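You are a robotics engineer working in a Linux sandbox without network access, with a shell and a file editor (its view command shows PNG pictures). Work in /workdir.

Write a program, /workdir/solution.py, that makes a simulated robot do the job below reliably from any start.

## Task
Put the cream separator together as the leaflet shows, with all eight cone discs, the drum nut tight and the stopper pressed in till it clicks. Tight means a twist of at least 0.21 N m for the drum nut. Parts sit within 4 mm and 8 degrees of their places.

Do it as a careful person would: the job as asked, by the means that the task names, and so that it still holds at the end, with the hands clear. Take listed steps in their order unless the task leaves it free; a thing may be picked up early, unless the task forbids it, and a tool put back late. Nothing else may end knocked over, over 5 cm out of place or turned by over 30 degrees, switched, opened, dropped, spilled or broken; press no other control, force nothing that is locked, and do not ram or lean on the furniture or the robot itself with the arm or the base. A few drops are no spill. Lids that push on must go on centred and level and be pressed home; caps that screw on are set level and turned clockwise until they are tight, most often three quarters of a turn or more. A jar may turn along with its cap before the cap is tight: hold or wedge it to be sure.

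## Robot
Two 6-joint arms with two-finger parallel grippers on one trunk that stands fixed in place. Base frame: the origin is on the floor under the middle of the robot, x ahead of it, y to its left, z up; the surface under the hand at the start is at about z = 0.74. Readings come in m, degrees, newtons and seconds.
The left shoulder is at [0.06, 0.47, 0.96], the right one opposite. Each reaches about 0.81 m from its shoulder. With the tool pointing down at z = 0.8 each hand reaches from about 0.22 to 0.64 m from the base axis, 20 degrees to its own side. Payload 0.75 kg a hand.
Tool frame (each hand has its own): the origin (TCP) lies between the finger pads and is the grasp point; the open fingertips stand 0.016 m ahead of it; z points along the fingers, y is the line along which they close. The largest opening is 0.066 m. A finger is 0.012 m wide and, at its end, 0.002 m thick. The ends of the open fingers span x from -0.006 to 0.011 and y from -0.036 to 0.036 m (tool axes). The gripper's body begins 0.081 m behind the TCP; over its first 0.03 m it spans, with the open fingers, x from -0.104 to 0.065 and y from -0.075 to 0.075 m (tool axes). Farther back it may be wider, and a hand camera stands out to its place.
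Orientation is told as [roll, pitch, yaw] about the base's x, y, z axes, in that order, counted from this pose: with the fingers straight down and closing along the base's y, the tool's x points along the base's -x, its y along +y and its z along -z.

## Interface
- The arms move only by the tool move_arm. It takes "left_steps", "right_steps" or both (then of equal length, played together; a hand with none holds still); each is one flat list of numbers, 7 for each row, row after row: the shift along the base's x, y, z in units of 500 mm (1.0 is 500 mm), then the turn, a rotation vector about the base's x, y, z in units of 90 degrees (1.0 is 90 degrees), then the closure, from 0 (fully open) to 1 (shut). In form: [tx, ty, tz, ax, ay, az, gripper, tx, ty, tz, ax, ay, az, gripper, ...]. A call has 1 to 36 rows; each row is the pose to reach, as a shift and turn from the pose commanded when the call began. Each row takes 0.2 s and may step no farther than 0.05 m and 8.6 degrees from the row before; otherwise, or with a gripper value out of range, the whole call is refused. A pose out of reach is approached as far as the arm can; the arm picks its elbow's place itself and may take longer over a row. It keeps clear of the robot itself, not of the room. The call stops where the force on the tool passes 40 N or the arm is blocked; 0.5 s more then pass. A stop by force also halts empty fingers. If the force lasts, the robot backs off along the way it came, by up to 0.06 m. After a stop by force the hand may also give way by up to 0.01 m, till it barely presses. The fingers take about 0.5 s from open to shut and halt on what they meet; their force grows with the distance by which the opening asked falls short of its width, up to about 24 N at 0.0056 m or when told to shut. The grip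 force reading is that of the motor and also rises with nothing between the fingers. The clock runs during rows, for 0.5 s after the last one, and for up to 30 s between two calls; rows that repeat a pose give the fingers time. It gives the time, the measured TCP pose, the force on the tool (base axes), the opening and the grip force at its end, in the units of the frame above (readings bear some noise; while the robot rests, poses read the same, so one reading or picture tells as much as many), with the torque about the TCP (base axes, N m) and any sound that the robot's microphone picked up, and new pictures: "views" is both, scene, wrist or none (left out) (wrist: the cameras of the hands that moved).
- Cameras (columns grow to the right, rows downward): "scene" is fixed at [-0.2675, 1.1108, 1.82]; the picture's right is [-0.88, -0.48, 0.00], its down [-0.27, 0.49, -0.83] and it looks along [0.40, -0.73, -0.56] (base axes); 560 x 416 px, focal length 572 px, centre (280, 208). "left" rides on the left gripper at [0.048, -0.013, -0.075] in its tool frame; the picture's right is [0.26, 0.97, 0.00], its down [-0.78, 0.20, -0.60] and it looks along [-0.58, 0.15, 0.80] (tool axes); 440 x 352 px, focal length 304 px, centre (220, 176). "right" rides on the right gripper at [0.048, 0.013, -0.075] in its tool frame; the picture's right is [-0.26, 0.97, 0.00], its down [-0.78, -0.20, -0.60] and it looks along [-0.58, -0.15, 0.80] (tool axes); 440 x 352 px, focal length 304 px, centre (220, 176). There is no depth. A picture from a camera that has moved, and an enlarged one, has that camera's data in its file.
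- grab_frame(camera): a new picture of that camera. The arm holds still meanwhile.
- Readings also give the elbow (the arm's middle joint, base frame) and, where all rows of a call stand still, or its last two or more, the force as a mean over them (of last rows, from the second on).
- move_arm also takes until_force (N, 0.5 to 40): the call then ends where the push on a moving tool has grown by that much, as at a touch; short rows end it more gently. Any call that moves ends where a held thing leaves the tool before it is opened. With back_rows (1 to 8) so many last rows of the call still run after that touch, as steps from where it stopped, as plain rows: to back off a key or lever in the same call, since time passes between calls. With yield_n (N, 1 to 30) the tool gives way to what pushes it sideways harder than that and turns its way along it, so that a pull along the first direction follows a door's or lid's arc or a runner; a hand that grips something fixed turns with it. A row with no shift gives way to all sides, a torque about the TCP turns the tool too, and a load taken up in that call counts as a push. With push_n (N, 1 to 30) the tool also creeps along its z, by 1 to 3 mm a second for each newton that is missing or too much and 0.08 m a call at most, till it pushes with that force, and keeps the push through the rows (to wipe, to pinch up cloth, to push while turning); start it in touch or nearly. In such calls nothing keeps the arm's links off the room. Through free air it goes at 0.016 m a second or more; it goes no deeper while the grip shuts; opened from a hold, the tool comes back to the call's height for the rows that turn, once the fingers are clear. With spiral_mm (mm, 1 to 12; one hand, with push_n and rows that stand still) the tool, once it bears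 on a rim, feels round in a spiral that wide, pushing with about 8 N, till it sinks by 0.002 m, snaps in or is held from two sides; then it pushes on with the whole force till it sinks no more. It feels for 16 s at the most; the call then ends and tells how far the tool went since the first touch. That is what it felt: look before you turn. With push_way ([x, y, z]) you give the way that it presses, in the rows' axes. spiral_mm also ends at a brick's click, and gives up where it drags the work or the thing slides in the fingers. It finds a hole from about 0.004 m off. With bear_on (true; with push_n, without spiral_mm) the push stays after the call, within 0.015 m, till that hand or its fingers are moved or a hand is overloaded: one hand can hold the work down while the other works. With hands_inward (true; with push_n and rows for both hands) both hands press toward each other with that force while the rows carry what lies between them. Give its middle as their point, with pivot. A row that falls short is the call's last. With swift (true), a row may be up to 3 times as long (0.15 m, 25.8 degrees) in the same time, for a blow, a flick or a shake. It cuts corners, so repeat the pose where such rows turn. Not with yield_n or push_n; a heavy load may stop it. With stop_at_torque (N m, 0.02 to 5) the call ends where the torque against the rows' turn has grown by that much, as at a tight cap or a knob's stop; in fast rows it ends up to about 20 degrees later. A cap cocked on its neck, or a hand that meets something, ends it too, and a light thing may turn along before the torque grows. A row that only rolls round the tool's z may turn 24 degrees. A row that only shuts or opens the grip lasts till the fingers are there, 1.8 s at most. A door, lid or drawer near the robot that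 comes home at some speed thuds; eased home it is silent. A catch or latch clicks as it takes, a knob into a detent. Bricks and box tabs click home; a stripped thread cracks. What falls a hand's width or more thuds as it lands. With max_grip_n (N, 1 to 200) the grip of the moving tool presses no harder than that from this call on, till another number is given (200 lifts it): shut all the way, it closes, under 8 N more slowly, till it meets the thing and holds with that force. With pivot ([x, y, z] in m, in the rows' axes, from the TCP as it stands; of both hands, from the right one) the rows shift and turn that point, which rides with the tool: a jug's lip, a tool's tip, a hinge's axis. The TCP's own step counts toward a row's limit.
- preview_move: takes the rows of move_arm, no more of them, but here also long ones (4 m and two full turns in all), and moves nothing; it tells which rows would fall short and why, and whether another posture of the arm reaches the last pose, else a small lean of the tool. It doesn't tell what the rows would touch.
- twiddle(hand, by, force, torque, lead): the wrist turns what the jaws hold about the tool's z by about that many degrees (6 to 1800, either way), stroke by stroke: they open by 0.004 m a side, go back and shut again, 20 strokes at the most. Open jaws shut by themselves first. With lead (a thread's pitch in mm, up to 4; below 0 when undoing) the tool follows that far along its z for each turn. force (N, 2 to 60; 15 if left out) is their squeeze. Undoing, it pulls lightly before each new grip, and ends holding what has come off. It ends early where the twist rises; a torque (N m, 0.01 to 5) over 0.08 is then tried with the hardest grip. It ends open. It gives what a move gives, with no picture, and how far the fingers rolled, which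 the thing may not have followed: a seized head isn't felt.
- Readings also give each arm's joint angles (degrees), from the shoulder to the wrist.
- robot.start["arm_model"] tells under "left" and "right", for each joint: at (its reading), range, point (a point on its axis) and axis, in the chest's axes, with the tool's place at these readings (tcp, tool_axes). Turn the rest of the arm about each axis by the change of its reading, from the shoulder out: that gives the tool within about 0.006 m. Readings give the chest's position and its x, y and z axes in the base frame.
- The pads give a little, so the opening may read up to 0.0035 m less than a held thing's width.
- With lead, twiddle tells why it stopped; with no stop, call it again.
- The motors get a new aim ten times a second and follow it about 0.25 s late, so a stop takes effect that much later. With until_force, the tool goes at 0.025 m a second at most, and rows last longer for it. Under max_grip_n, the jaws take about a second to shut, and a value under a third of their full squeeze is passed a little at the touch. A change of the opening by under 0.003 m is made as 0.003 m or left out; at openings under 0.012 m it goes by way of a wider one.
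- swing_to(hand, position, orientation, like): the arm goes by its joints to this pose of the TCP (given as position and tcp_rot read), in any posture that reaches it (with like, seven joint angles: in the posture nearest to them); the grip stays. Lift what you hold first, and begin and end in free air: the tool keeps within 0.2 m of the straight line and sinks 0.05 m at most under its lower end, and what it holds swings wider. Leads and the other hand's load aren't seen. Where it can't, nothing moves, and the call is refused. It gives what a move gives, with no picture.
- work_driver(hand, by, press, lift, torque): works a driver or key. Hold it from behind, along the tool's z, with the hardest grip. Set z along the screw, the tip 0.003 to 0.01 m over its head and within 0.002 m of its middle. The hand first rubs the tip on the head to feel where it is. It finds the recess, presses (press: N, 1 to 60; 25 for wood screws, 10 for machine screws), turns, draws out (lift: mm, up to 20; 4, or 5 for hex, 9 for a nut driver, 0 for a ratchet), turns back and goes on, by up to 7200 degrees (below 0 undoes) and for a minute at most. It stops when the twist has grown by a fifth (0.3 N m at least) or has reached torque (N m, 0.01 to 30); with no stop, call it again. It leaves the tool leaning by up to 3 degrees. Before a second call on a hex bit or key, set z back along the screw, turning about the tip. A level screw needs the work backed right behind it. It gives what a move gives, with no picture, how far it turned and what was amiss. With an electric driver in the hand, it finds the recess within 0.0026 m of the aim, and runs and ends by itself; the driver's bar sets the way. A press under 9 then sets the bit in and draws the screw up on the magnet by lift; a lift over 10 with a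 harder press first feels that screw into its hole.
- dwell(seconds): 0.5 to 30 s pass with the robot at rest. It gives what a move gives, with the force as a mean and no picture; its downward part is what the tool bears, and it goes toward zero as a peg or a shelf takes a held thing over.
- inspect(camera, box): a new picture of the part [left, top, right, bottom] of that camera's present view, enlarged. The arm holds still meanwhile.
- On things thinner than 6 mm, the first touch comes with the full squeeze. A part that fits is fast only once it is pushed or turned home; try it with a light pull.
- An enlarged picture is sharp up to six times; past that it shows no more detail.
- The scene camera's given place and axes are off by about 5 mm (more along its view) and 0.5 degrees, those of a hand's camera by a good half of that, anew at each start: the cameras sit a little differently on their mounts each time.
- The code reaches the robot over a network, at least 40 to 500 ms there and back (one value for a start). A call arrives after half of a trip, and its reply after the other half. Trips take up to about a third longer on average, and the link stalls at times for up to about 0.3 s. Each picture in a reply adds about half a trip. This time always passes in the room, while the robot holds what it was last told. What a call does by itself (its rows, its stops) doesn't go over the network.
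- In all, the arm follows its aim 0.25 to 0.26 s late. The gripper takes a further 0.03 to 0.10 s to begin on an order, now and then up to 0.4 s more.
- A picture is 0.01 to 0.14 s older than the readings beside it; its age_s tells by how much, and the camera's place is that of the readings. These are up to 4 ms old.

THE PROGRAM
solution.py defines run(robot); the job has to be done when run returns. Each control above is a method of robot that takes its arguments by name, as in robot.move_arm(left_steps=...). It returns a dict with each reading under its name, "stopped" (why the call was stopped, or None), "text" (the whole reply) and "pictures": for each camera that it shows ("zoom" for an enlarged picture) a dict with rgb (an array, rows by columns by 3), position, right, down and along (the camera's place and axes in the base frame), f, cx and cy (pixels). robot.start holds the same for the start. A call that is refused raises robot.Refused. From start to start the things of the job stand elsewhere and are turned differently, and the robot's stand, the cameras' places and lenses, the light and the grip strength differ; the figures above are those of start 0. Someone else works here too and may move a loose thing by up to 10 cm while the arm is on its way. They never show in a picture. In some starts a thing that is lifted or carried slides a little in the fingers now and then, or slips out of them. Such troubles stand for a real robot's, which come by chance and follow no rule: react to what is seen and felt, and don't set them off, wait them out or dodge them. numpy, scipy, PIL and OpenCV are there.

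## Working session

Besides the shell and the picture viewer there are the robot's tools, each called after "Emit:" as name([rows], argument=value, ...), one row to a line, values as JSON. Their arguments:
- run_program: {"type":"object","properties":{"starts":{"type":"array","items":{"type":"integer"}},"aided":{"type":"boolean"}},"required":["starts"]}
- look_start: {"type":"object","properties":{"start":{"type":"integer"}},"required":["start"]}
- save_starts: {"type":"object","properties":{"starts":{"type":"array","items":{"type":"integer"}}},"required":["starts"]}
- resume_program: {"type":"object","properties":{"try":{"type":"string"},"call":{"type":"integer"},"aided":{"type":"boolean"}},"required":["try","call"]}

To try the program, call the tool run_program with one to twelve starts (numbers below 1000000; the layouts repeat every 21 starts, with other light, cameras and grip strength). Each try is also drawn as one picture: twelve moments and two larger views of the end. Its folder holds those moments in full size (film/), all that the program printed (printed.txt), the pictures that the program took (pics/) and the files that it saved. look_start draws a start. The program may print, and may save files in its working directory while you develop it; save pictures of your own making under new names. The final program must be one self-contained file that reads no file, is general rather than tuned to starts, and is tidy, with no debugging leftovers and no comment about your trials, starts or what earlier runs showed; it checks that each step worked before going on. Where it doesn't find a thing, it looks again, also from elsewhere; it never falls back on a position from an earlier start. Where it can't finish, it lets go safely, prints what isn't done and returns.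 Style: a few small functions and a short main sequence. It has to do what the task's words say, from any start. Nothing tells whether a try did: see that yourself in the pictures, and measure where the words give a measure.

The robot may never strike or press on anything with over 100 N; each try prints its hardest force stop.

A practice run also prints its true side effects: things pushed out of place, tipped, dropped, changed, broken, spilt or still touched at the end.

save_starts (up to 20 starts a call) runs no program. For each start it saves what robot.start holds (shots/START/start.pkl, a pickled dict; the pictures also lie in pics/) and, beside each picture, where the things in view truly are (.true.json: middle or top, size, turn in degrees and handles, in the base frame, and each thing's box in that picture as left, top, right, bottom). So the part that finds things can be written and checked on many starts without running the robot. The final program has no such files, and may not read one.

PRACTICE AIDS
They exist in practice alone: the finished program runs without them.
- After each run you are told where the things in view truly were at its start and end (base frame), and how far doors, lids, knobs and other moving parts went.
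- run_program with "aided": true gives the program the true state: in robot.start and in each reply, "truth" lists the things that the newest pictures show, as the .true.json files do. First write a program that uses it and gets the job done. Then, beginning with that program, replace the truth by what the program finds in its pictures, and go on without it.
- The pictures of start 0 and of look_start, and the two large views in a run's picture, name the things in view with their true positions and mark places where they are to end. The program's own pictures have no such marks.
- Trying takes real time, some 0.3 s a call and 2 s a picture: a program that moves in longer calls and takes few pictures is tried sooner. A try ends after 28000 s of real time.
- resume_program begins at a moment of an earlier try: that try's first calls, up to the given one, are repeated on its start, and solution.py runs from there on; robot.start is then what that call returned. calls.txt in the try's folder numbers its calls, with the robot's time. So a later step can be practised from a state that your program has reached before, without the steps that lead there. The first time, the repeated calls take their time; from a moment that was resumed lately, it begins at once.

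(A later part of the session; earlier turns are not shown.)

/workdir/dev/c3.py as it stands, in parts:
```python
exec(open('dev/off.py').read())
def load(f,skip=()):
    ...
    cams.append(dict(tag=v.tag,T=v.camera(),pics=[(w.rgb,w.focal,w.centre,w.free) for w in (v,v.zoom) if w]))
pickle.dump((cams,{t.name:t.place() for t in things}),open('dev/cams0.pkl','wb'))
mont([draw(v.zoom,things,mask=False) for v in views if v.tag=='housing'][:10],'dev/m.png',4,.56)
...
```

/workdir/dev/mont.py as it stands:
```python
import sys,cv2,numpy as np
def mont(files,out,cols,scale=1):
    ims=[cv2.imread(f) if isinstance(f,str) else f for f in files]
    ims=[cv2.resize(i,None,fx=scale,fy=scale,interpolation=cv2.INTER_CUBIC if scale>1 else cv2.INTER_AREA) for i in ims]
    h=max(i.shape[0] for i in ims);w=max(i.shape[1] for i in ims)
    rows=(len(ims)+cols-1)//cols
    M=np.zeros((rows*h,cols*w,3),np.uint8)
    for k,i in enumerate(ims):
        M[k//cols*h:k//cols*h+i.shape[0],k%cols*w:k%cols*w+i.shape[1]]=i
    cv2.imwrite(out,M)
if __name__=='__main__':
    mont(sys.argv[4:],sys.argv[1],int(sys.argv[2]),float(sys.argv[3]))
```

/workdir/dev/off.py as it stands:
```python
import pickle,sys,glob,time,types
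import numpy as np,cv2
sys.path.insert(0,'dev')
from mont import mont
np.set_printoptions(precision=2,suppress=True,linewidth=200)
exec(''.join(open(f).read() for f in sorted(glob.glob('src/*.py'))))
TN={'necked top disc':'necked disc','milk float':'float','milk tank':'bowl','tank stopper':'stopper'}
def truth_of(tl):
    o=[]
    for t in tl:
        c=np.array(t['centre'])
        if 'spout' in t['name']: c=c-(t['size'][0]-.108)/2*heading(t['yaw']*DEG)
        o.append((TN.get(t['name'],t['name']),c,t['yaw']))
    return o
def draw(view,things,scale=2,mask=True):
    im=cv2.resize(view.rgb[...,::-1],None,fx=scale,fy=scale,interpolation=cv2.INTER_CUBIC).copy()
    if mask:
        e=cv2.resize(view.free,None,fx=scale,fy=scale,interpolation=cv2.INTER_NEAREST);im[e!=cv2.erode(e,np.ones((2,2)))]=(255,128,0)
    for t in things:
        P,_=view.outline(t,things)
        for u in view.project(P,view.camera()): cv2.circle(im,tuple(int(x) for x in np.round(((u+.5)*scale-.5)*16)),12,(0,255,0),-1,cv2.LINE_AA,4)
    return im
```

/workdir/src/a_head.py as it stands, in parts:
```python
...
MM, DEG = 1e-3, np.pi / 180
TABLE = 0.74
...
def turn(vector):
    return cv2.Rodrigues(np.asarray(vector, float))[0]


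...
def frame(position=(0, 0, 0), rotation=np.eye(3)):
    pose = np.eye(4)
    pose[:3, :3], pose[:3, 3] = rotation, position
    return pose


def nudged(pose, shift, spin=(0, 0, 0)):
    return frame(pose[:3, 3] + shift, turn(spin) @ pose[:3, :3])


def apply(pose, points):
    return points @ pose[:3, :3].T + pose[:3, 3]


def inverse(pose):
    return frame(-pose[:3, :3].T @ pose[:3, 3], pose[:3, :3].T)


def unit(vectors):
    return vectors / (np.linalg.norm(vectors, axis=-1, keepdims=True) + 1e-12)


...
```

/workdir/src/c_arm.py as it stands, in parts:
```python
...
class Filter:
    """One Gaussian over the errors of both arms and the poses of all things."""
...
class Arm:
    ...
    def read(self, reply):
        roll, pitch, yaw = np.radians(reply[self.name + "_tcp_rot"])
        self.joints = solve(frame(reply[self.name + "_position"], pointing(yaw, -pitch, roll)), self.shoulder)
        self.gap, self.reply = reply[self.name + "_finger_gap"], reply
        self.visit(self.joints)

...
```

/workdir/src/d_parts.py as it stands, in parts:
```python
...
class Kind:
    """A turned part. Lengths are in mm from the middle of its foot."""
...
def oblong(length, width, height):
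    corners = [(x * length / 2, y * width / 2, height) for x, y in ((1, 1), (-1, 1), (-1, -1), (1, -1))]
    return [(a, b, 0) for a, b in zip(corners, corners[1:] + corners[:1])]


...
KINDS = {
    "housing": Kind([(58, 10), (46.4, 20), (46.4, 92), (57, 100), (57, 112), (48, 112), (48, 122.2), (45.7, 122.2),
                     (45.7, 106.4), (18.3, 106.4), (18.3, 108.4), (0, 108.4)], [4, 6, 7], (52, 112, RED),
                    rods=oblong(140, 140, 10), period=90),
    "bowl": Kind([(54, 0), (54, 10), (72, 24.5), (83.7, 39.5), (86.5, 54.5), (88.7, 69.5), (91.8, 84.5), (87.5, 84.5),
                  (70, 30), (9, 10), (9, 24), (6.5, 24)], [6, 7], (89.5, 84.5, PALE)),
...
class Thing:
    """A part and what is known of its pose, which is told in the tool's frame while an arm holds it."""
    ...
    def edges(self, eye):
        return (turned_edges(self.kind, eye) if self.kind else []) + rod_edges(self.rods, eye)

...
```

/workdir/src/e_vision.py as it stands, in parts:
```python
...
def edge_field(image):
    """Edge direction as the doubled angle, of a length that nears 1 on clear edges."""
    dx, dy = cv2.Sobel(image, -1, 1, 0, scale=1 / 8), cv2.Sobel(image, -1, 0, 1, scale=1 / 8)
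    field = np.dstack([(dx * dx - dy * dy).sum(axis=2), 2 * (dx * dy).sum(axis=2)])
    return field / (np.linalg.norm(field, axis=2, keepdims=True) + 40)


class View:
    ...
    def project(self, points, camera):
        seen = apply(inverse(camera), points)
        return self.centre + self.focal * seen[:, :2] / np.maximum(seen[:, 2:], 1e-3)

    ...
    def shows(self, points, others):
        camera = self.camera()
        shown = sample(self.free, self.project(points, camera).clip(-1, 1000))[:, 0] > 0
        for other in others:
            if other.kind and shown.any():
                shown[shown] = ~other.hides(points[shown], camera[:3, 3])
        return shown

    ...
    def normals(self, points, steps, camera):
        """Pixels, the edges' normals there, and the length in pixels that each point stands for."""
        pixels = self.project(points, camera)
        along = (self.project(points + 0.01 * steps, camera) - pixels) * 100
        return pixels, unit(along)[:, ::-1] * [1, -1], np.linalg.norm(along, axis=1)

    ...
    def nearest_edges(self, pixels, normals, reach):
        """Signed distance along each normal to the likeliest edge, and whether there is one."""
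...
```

View /workdir/dev/m.png

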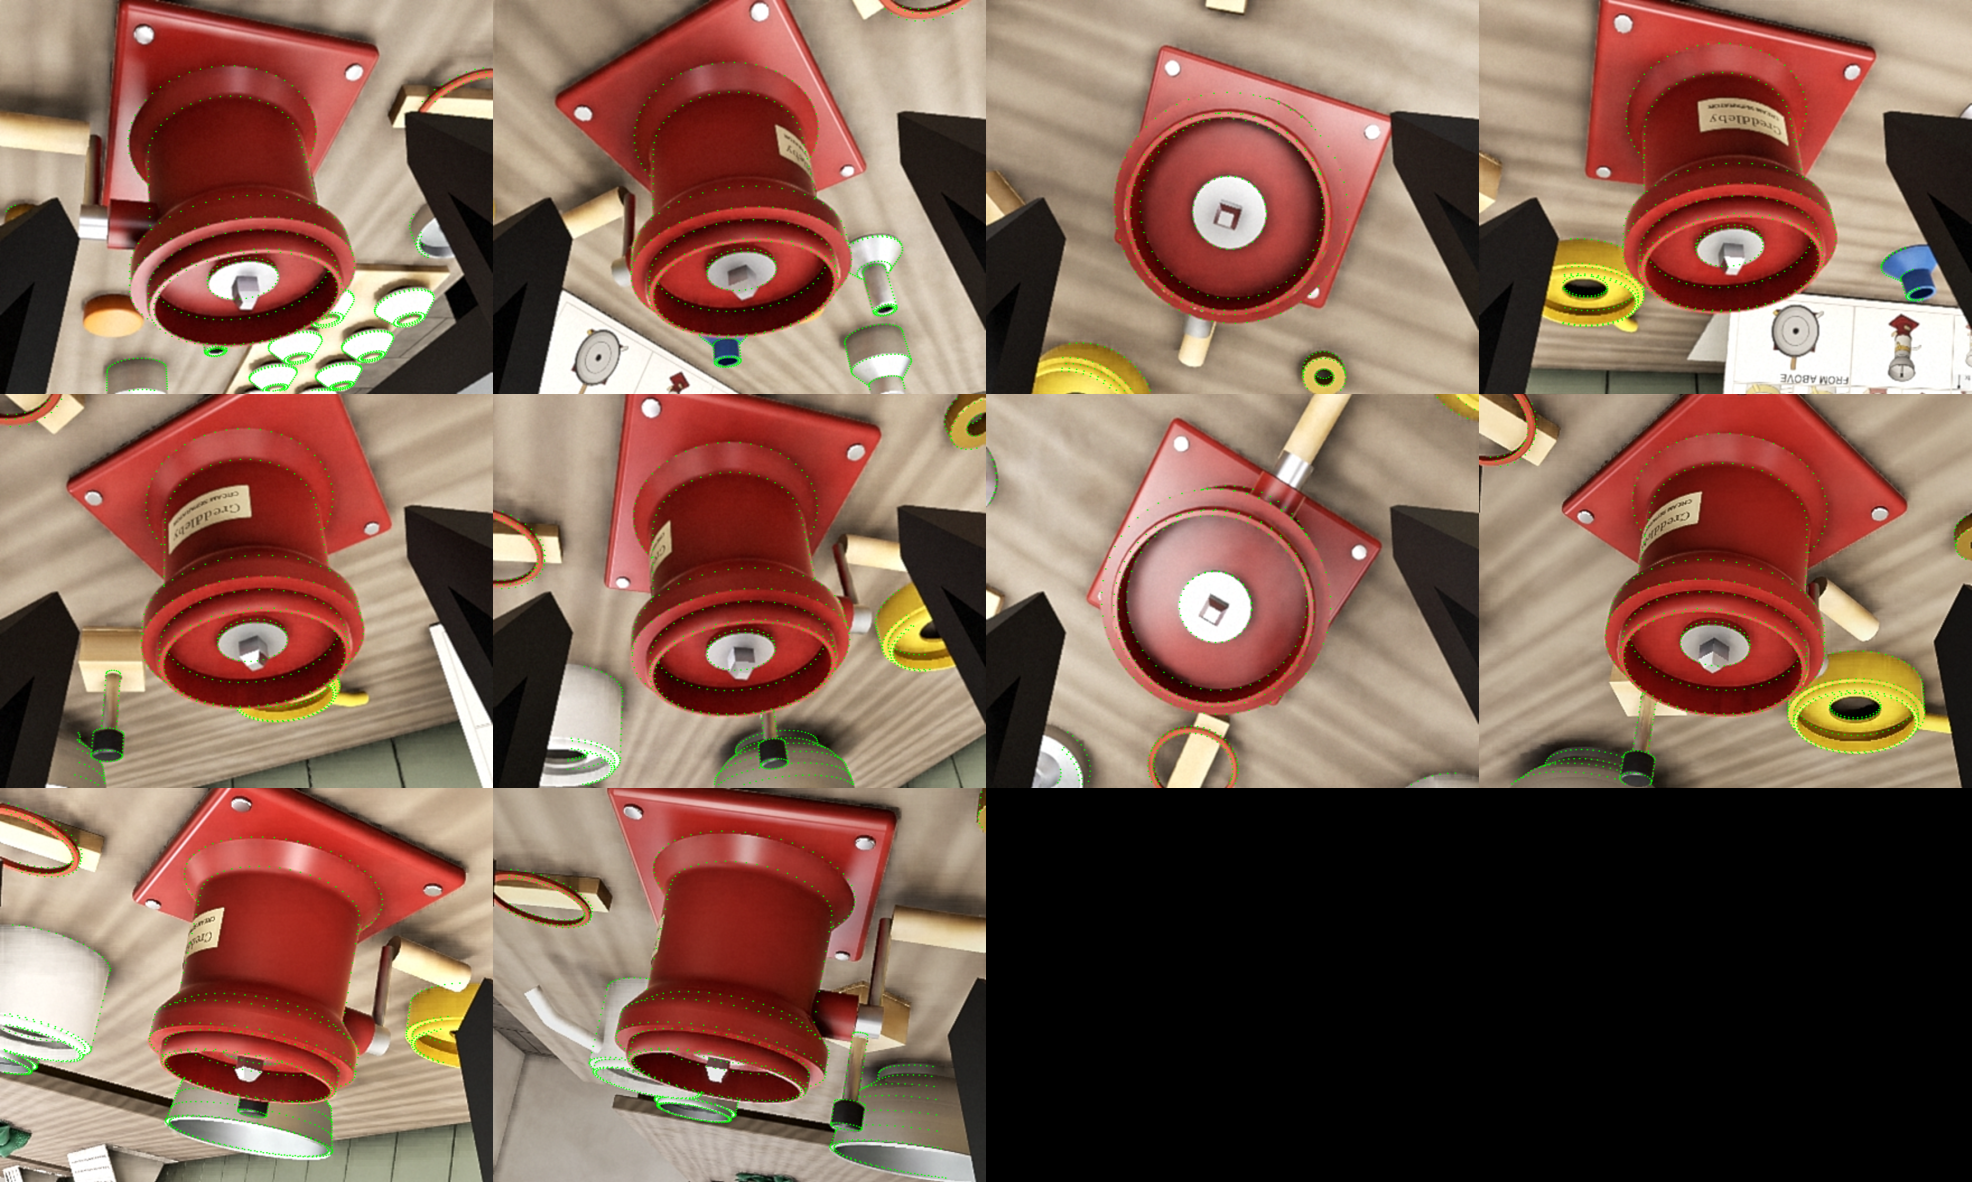

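```bash
cd /workdir; cat > dev/sf.py <<'E'
exec(open('dev/off.py').read())
from scipy.optimize import least_squares
cams,places=pickle.load(open('dev/cams0.pkl','rb'))
class FV(View):
    def __init__(s,T,pic):
        s.T=T;s.rgb,s.focal,s.centre,s.free=pic
        s.image=cv2.GaussianBlur(16*np.sqrt(s.rgb.astype(np.float32)),(0,0),.7);s.field=edge_field(s.image)
    def camera(s): return s.T
def fv(*tags): return [FV(c['T'],c['pics'][-1]) for c in cams if c['tag'] in tags]
def shapefit(views,make,par,fixed=(),reaches=(6,4,3,2,2),nuis=.4,scale=2):
    """make(par)->(profile,rods,pose)"""
    names=[k for k in par if k not in fixed];x=np.r_[[par[k] for k in names],np.zeros(3*len(views))];x0=x.copy()
    def thing(x):
        prof,rods,pose=make({**par,**dict(zip(names,x))})
        t=Thing('x',pose,Filter());t.kind=Kind(prof,[],None,rods=rods);t.rods=t.kind.rods;return t
    for reach in reaches:
        t=thing(x);rows=[];rhs=[]
        pert=[thing(x+.01*np.eye(len(x))[k]) for k in range(len(names))]
        for i,v in enumerate(views):
            cam=nudged(v.T,x[len(names)+3*i:][:3]*MM)
            def pts(t):
                e=t.edges(apply(inverse(t.pose()),cam[:3,3]));P,S=(np.vstack(c) for c in zip(*e));return apply(t.pose(),P),S@t.pose()[:3,:3].T
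            P,S=pts(t);ok=v.shows(P,[t]);
            if ok.sum()<5: continue
            px,n,L=v.normals(P[ok],S[ok],cam);g,f=v.nearest_edges(px,n,reach)
            w=np.minimum(L/4,1)*f/(1+(g/(.3*reach))**2)**2
            J=np.zeros((len(px),len(x)))
            for k,tp in enumerate(pert):
                P2=pts(tp)[0]
                if len(P2)==len(P): J[:,k]=((v.project(P2[ok],cam)-px)*n).sum(1)/.01
            for k in range(3): J[:,len(names)+3*i+k]=((v.project(P[ok],nudged(cam,np.eye(3)[k]*1e-5))-px)*n).sum(1)/.01
            rows.append(J*np.sqrt(w)[:,None]);rhs.append(g*np.sqrt(w))
        pr=np.r_[np.full(len(names),.2),np.full(3*len(views),3/nuis)]
        A=np.vstack(rows+[np.diag(pr)]);dx=np.linalg.lstsq(A,np.concatenate(rhs+[pr*(x0-x)]),rcond=None)[0];x=x+dx
    sd=np.sqrt(np.diag(np.linalg.inv(A.T@A)))*2
    print(' '.join(f'{k}={a:.1f}({s:.1f})' for k,a,s in zip(names,x,sd)))
    t=thing(x);ims=[]
    for i,v in enumerate(views):
        w=FV(nudged(v.T,x[len(names)+3*i:][:3]*MM),(v.rgb,v.focal,v.centre,v.free));ims.append(draw(w,[t],scale,False))
    return ims
def at(p,yaw=0,z=0): return frame([p['x']*MM,p['y']*MM,TABLE+z*MM],turn(yaw*DEG*Z))
E
cat > dev/c4.py <<'E'
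exec(open('dev/sf.py').read())
def housing(p):
    prof=[(p['k'],p['k0']),(p['w'],p['w0']),(p['w'],p['w1']),(p['a'],p['a0']),(p['a'],p['h']),(p['b'],p['h']),(p['b'],p['H']),(p['c'],p['H']),(p['c'],p['f']),(p['d'],p['f']),(p['d'],p['g']),(0,p['g'])]
    rods=oblong(p['L'],p['L'],p['t'])+[((p['h0'],0,p['hz']),(p['h1'],0,p['hz']),p['hr']),((58,0,p['uz']),(70,0,p['uz']),p['ur']),((p['ax'],0,30),(p['ax'],0,60),p['ar'])]+oblong(p['s'],p['s'],p['sz'])
    return prof,rods,at(p,p['yaw'])
ims=shapefit(fv('housing'),housing,dict(x=472.9,y=-250.1,yaw=0,k=58,k0=10,w=46.4,w0=21,w1=88,a=57,a0=100,h=113,b=48,H=122.8,c=45.7,f=106.8,d=18.3,g=108.8,L=140,t=7,h0=85,h1=130,hz=20,hr=8,uz=78,ur=12,ax=80,ar=4,s=6,sz=126),('h0','h1'),(10,8,6,4,3,2,2))
mont(ims[:8],'dev/m.png',4,.56)
E
python3 dev/c4.py
```

```text
x=473.0(0.1) y=-249.8(0.1) yaw=-0.1(0.1) k=58.0(0.1) k0=11.7(0.2) w=47.2(0.2) w0=21.3(0.4) w1=86.0(0.3) a=56.9(0.1) a0=99.9(0.3) h=113.6(0.1) b=48.1(0.1) H=123.8(0.1) c=45.7(0.1) f=105.3(0.2) d=18.2(0.1) g=109.9(0.2) L=140.2(0.3) t=7.0(0.3) hz=19.3(0.3) hr=8.3(0.2) uz=77.8(0.4) ur=12.6(0.3) ax=78.6(0.3) ar=2.6(0.2) s=6.6(0.5) sz=124.2(0.3)
```

View /workdir/dev/m.png

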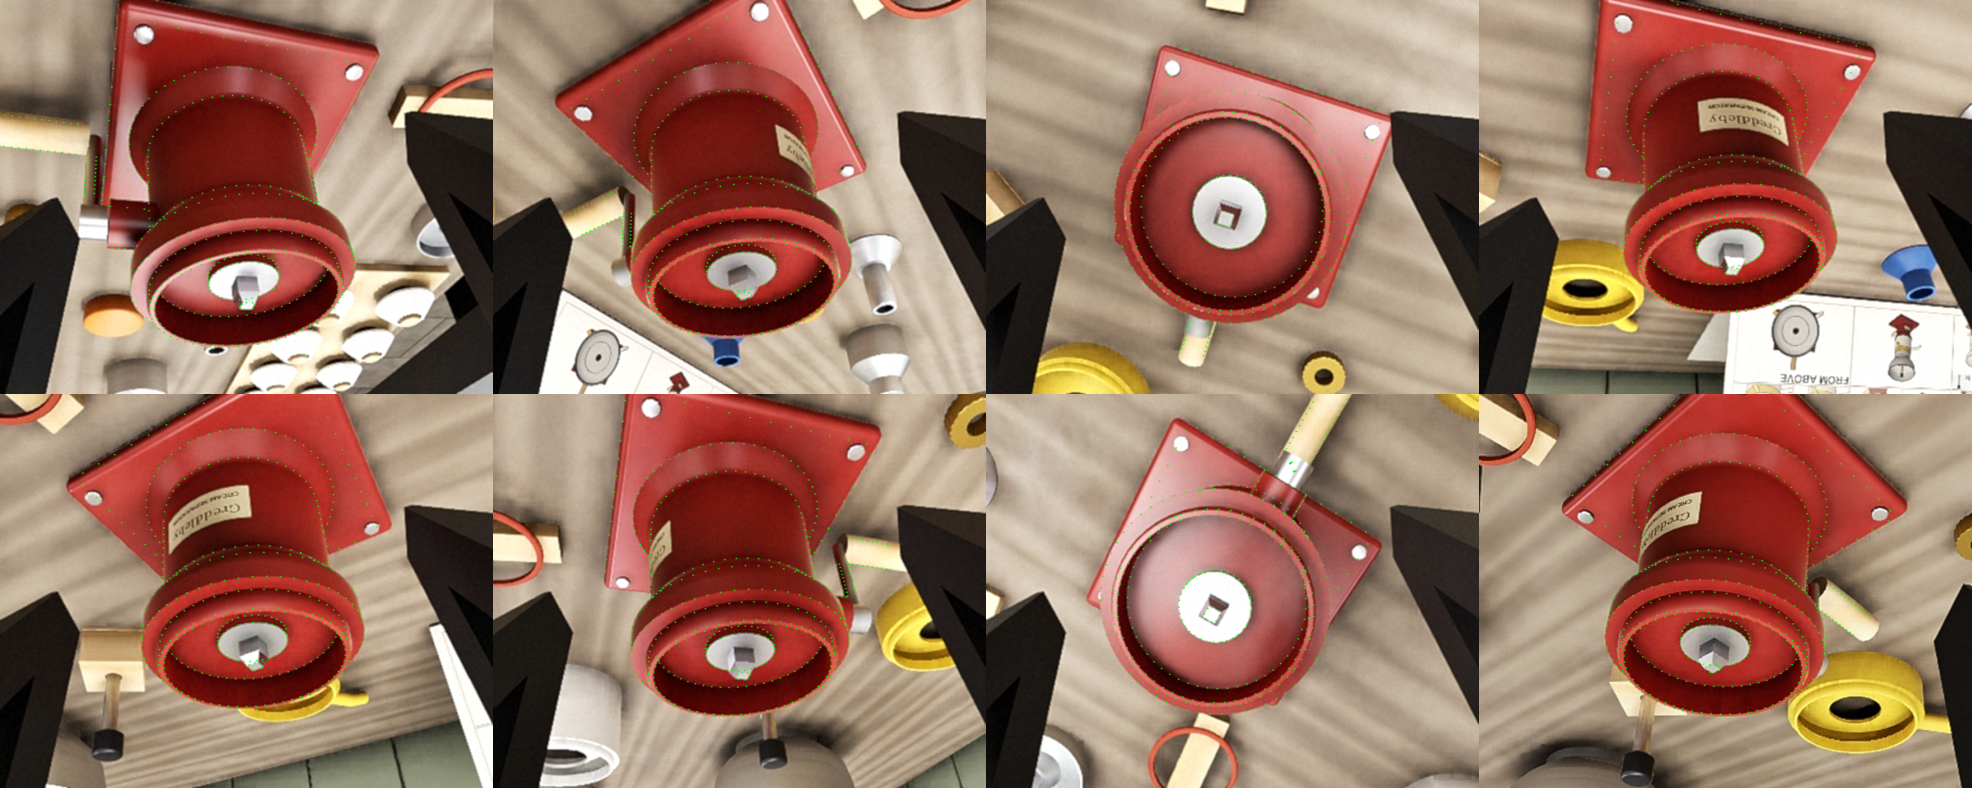

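```bash
cd /workdir; cat > dev/c4.py <<'E'
exec(open('dev/sf.py').read())
def housing(p):
    prof=[(58,12),(47,21),(47,86),(57,100),(57,114),(48,114),(48,124),(45.7,124),(45.7,105),(18.2,105),(18.2,110),(0,110)]
    rods=oblong(p['L'],p['W'],p['t'])+oblong(p['s'],p['s'],p['sz'])
    return prof,rods,at(p,p['yaw'])
ims=shapefit(fv('housing'),housing,dict(x=473,y=-249.8,yaw=0,L=140,W=160,t=8,s=6,sz=126),(),(14,10,8,6,4,3,2,2))[2:4]
def bowl(p):
    prof=[(p['f'],0),(p['f'],p['g']),(p['a2'],30),(p['a3'],45),(p['a4'],60),(p['a5'],75),(p['a'],p['H']),(p['b'],p['H']),(70,32),(p['s'],p['k0']),(p['s'],p['k']),(p['i'],p['k'])]
    return prof,[],at(p)
ims+=shapefit(fv('bowl'),bowl,dict(x=644.8,y=-622.3,f=54,g=10,a=91,b=87.5,H=89,s=9,i=6.5,k=28,k0=14,a2=72,a3=83,a4=87,a5=89),(),(8,6,4,3,2,2))[:4]
def stopper(p):
    prof=[(p['r'],p['B']),(p['r'],p['k']),(p['R'],p['k']),(p['R'],p['H']),(0,p['H'])]
    return prof,oblong(p['L'],p['L'],p['B']),at(p,p['yaw'])
best=[]
ims+=shapefit(fv('stopper'),stopper,dict(x=554.6,y=-420.6,yaw=54,r=5.8,k=86,R=11.8,H=104,L=45,B=30),(),(20,14,8,6,4,3,2,2))[:3]
def ring(p): return [(35,12),(35,16),(31,16),(31,12)],[((a[0]+p['u'],a[1]+p['v'],a[2]),(b[0]+p['u'],b[1]+p['v'],b[2]),0) for a,b,_ in oblong(p['L'],p['W'],12)],at(p,p['yaw'])
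ims+=shapefit(fv('ring'),ring,dict(x=329,y=-301,yaw=0,L=90,W=22,u=0,v=0),(),(24,14,8,6,4,3,2,2))[:3]
mont(ims,'dev/m.png',4,.56)
E
python3 dev/c4.py
```

```text
x=473.0(0.1) y=-249.8(0.1) yaw=0.1(0.2) L=138.9(0.3) W=159.0(0.3) t=9.1(0.2) s=6.6(0.4) sz=124.3(0.3)
x=644.8(0.2) y=-622.5(0.2) f=53.7(1.1) g=10.0(10.0) a=91.5(0.2) b=87.5(0.1) H=88.1(0.3) s=8.1(0.2) i=8.1(0.2) k=29.0(0.5) k0=13.7(1.2) a2=75.8(0.5) a3=84.5(0.4) a4=87.6(0.4) a5=89.2(0.4)
x=554.5(0.2) y=-420.2(0.2) yaw=54.2(0.4) r=5.9(0.1) k=87.7(0.3) R=11.7(0.1) H=104.4(0.3) L=50.2(0.2) B=34.3(0.3)
x=328.7(0.2) y=-300.5(0.2) yaw=7.2(0.2) L=89.9(0.3) W=23.9(0.2) u=-0.1(0.2) v=0.1(0.1)
```

View /workdir/dev/m.png

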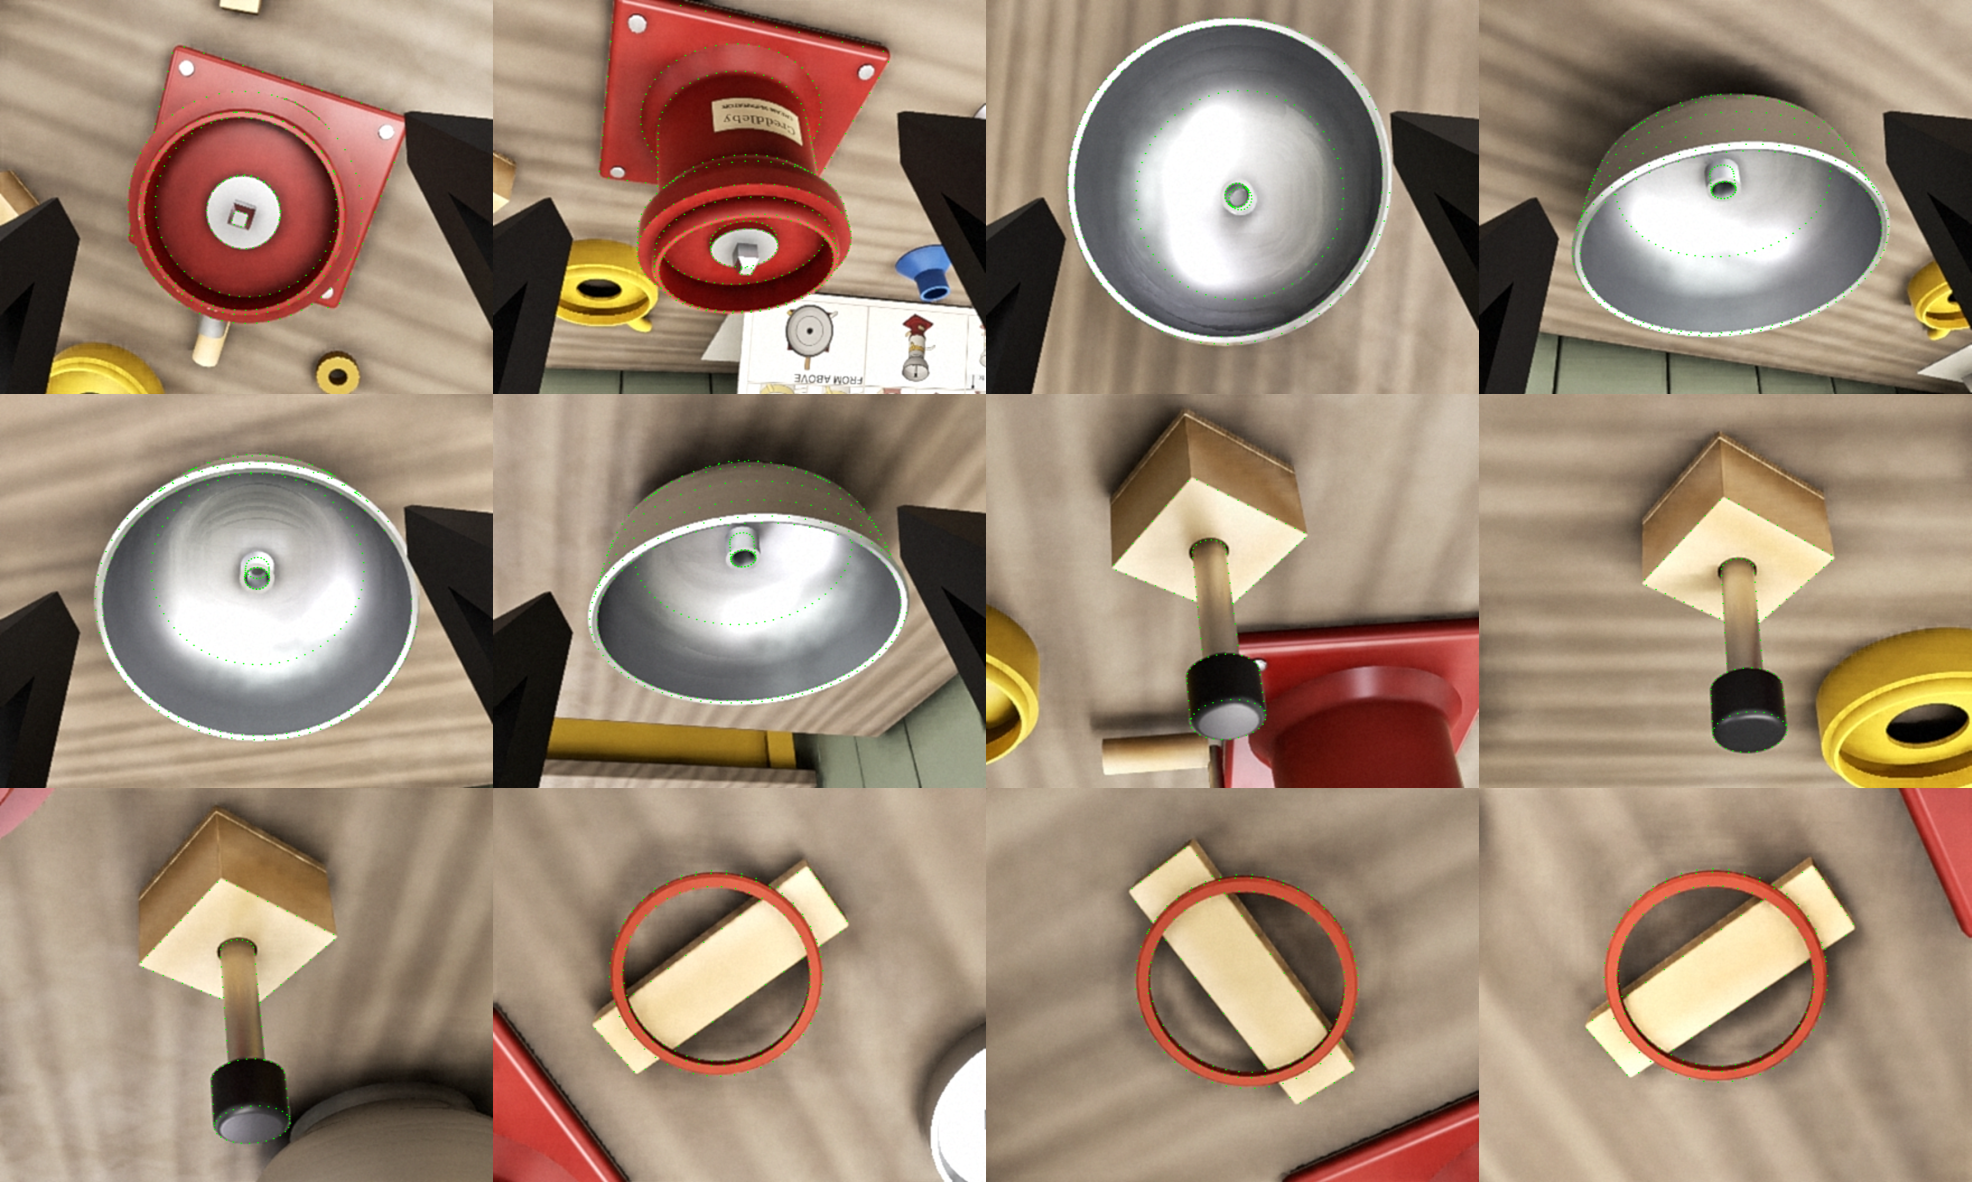

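```bash
cd /workdir; cat > dev/c5.py <<'E'
exec(open('dev/sf.py').read())
def spout(kind):
    def f(p):
        k=KINDS[kind];a=np.array([p['x0'],0,p['z0']]);b=np.array([p['x1'],0,p['z1']]);c=np.array([p['x2'],0,p['z2']])
        return k.profile/MM,[(a,b,p['r']),(b,c,p['r'])],at(p,p['yaw'])
    return f
sk=places['skim milk spout']*1e3;cr=places['cream spout']*1e3
ims=shapefit(fv('skim','ring')[:4],spout('skim milk spout'),dict(x=sk[0],y=sk[1],yaw=139,x0=56,z0=55,x1=100,z1=45,x2=122,z2=28,r=7),('x0','x1','x2'),(24,18,14,10,8,6,4,3,2,2))[:4]
ims+=shapefit(fv('cream')+[v for v in fv('housing')][7:9],spout('cream spout'),dict(x=cr[0],y=cr[1],yaw=31,x0=56,z0=16,x1=85,z1=14,x2=103,z2=10,r=6),('x0','x1','x2'),(14,10,8,6,4,3,2,2))[:4]
for v in fv('leaflet')+[fv('survey')[0]]: ims.append(draw(v,[],2,False))
mont(ims,'dev/m.png',4,.56)
E
python3 dev/c5.py
```

```text
x=379.8(0.2) y=-507.6(0.2) yaw=139.4(0.1) z0=59.4(0.7) z1=52.0(0.5) z2=34.2(0.9) r=7.1(0.1)
x=685.3(0.2) y=-320.2(0.2) yaw=31.2(0.2) z0=17.2(0.9) z1=15.2(0.7) z2=9.2(0.9) r=7.1(0.1)
```

View /workdir/dev/m.png

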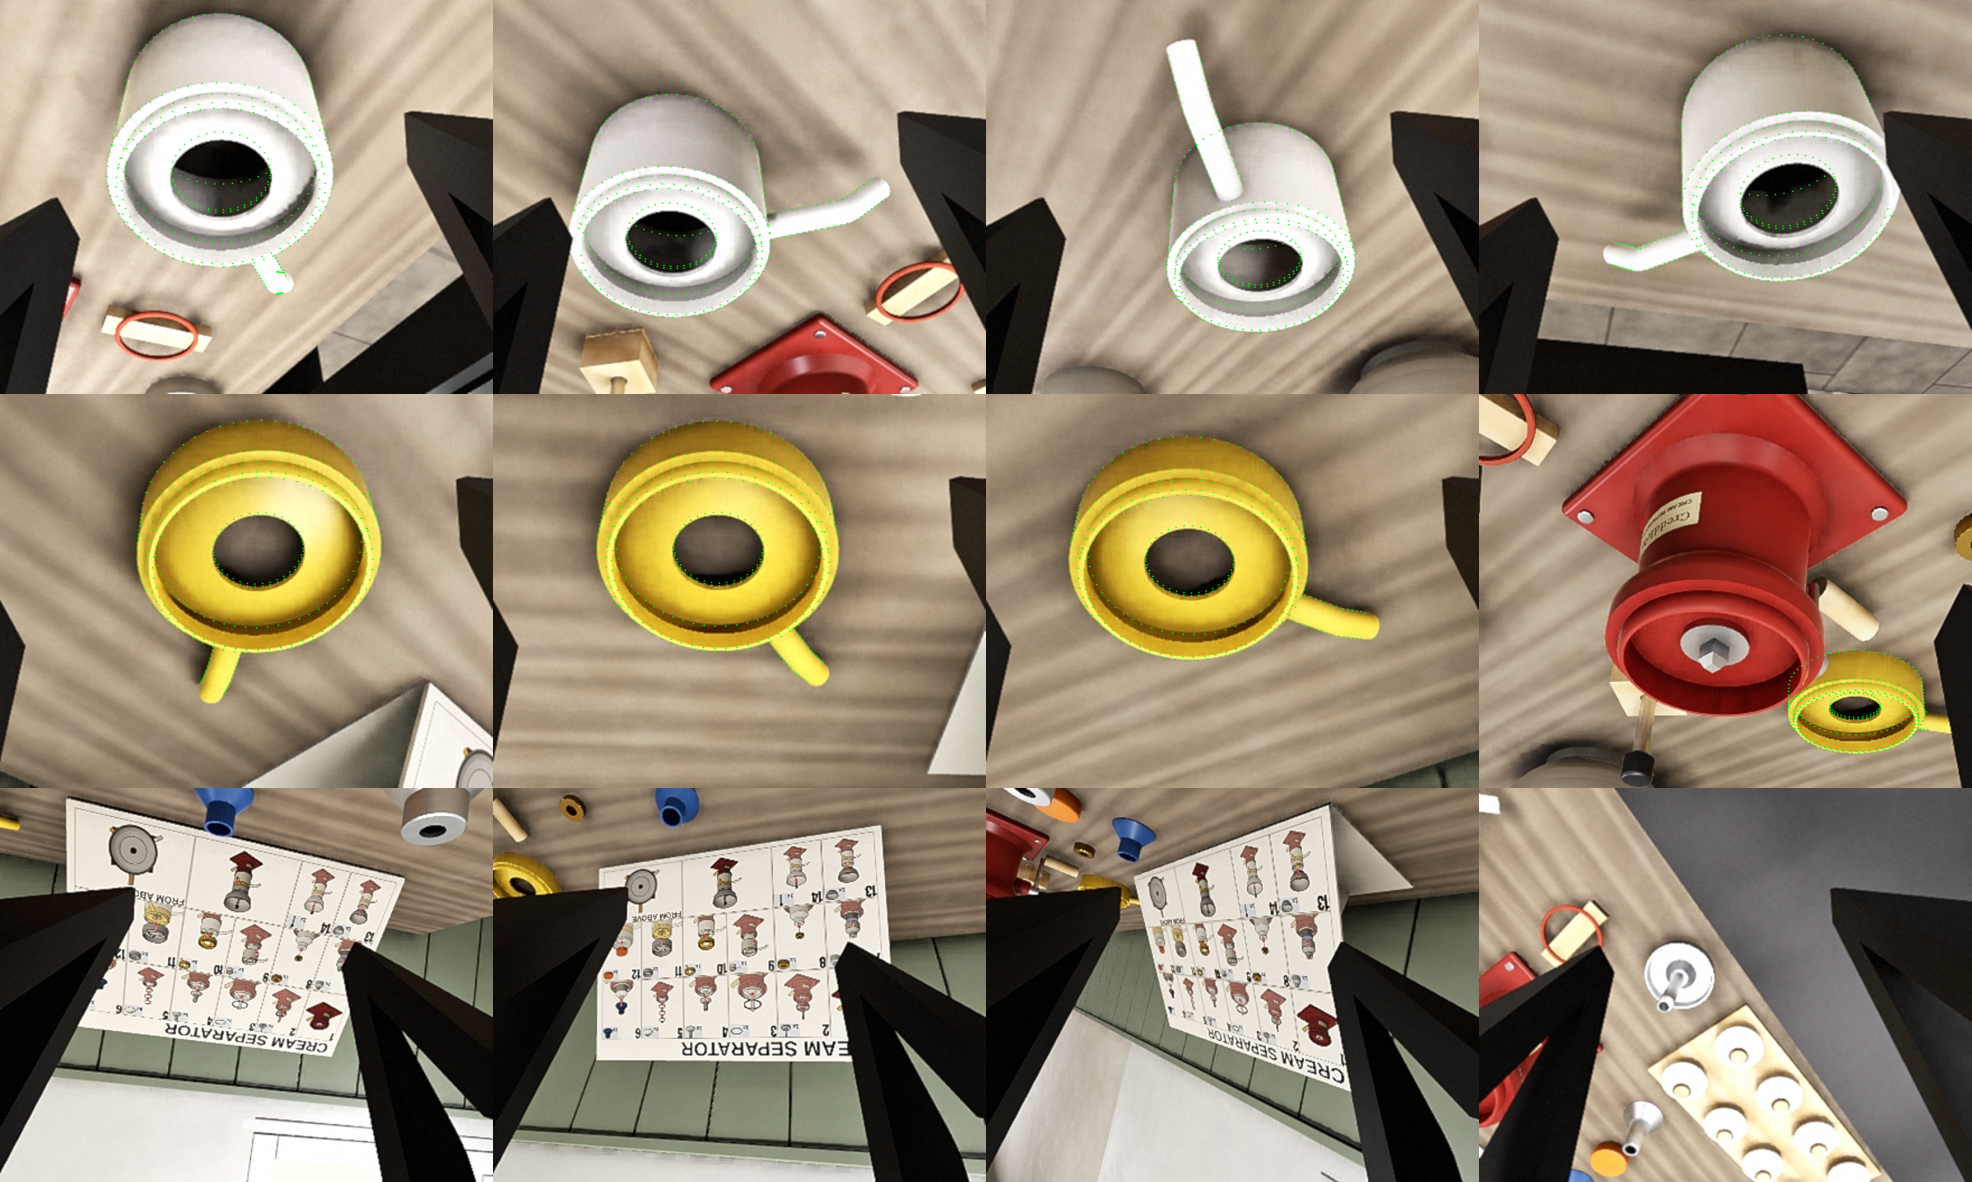

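```bash
cd /workdir; cat > dev/c6.py <<'E'
exec(open('dev/sf.py').read())
V=fv('leaflet')
def ray(v,u,o): 
    px=(np.array(u)-o)/1.12;return v.T[:3,3],v.T[:3,:3]@unit(np.r_[(px-v.centre)/v.focal,1])
def onz(r,z): return r[0]+r[1]*(z-r[0][2])/r[1][2]
O=[(0,788),(493,788),(986,788)]
for i,u in((0,(66,799)),(1,(601,869)),(2,(1136,876)),(0,(404,877)),(1,(881,826)),(2,(1331,804)),(2,(1412,886))): print(onz(ray(V[i],u,O[i]),TABLE)*1e3)
def leaf(p):
    w,h,b=p['w']/2,p['h'],p['b'];c=[(0,w,p['z']),(0,-w,p['z']),(b,-w,h),(b,w,h)]
    return [(.1,0),(.1,.1)],[(a,b,0) for a,b in zip(c,c[1:]+c[:1])],at(p,p['yaw'])
ims=shapefit(V+fv('housing')[1:5:2],leaf,dict(x=700,y=25,yaw=0,w=400,h=250,b=110,z=0),('z',),(30,24,18,14,10,8,6,4,3,2,2))[:4]
def plat(p): return [(.1,0),(.1,.1)],[((0,y,p['z']),(0,y+100,p['z']),0) for y in range(-500,500,100)],frame([p['x']*MM,0,TABLE])
S=fv('survey')
ims+=shapefit([S[0],S[1],S[13],S[14],S[15]],plat,dict(x=185,z=95),(),(30,24,18,14,10,8,6,4,3,2,2))[:4]
mont(ims,'dev/m.png',4,.56)
E
python3 dev/c6.py
```

```text
[ 696.9  -179.74  740.  ]
[ 690.74 -175.62  740.  ]
[ 693.88 -182.7   740.  ]
[703.28 248.2  740.  ]
[702.05 247.3  740.  ]
[703.24 243.36 740.  ]
[891.98 238.23 740.  ]
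x=693.9(0.9) y=23.0(1.4) yaw=-1.4(0.4) w=397.9(2.6) h=257.1(0.9) b=122.5(3.2)
x=187.7(0.9) z=88.6(4.1)
```

View /workdir/dev/m.png

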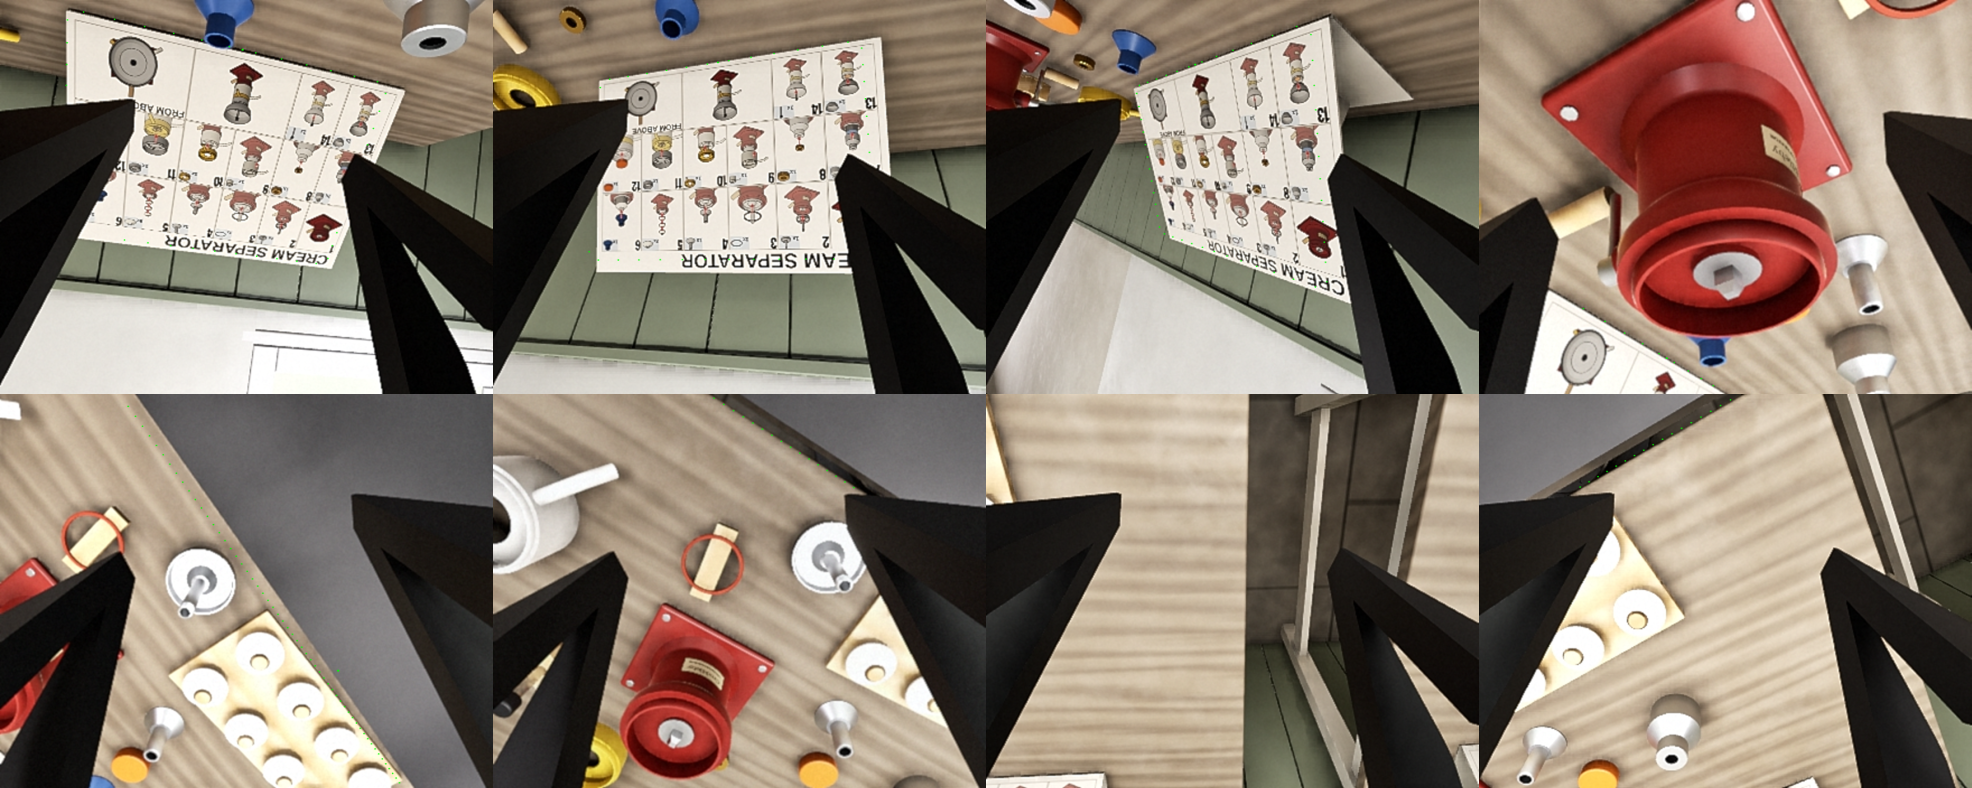

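```bash
cd /workdir; cat > dev/c6.py <<'E'
exec(open('dev/sf.py').read())
V=fv('leaflet');S=fv('survey')
def ray(v,u,o): 
    px=(np.array(u)-o)/1.12;return v.T[:3,3],v.T[:3,:3]@unit(np.r_[(px-v.centre)/v.focal,1])
def onz(r,z): return r[0]+r[1]*(z-r[0][2])/r[1][2]
for z in(.74,.80,.83,.86):
    print(z,[round(onz(ray(v,u,o),z)[0],3) for v,u,o in((S[0],(135,394),(0,394)),(S[0],(408,786),(0,394)),(S[1],(744,394),(493,394)),(S[1],(900,490),(493,394)),(S[14],(1479,520),(1479,394)),(S[14],(1706,394),(1479,394)))])
def leaf(p):
    w,h,b=p['w']/2,p['h'],p['b'];c=[(0,w,p['z']),(0,-w,p['z']),(b,-w,h),(b,w,h)]
    return [(.1,0),(.1,.1)],[(a,b,0) for a,b in zip(c,c[1:]+c[:1])],at(p,p['yaw'])
ims=shapefit(V,leaf,dict(x=698,y=33,yaw=-1,w=424,h=281,b=95,z=0),('z',),(8,6,4,3,2,2))[:3]
# rectify
v=fv('housing')[3];P=np.array([.698,.033,.74]);Rr=turn(-1*DEG*Z)
u=Rr@[0,-1,0];up=Rr@unit(np.array([95,0,281.]))
g=np.mgrid[0:600,0:700];pts=P+(.08+g[1][...,None]*.0002)*u+(.12-g[0][...,None]*.0002)*up
px=v.project(pts.reshape(-1,3),v.T).reshape(600,700,2).astype(np.float32)
ims.append(cv2.remap(v.rgb[...,::-1],px[...,0],px[...,1],cv2.INTER_CUBIC))
mont(ims,'dev/m.png',2,1)
E
python3 dev/c6.py
```

```text
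0.74 [np.float64(0.196), np.float64(0.201), np.float64(0.167), np.float64(0.163), np.float64(0.161), np.float64(0.167)]
0.8 [np.float64(0.184), np.float64(0.188), np.float64(0.172), np.float64(0.169), np.float64(0.169), np.float64(0.173)]
0.83 [np.float64(0.178), np.float64(0.181), np.float64(0.175), np.float64(0.172), np.float64(0.172), np.float64(0.177)]
0.86 [np.float64(0.172), np.float64(0.175), np.float64(0.178), np.float64(0.175), np.float64(0.176), np.float64(0.18)]
x=697.3(1.2) y=33.2(1.8) yaw=-1.3(0.4) w=422.7(3.3) h=279.1(2.1) b=95.1(3.8)
```

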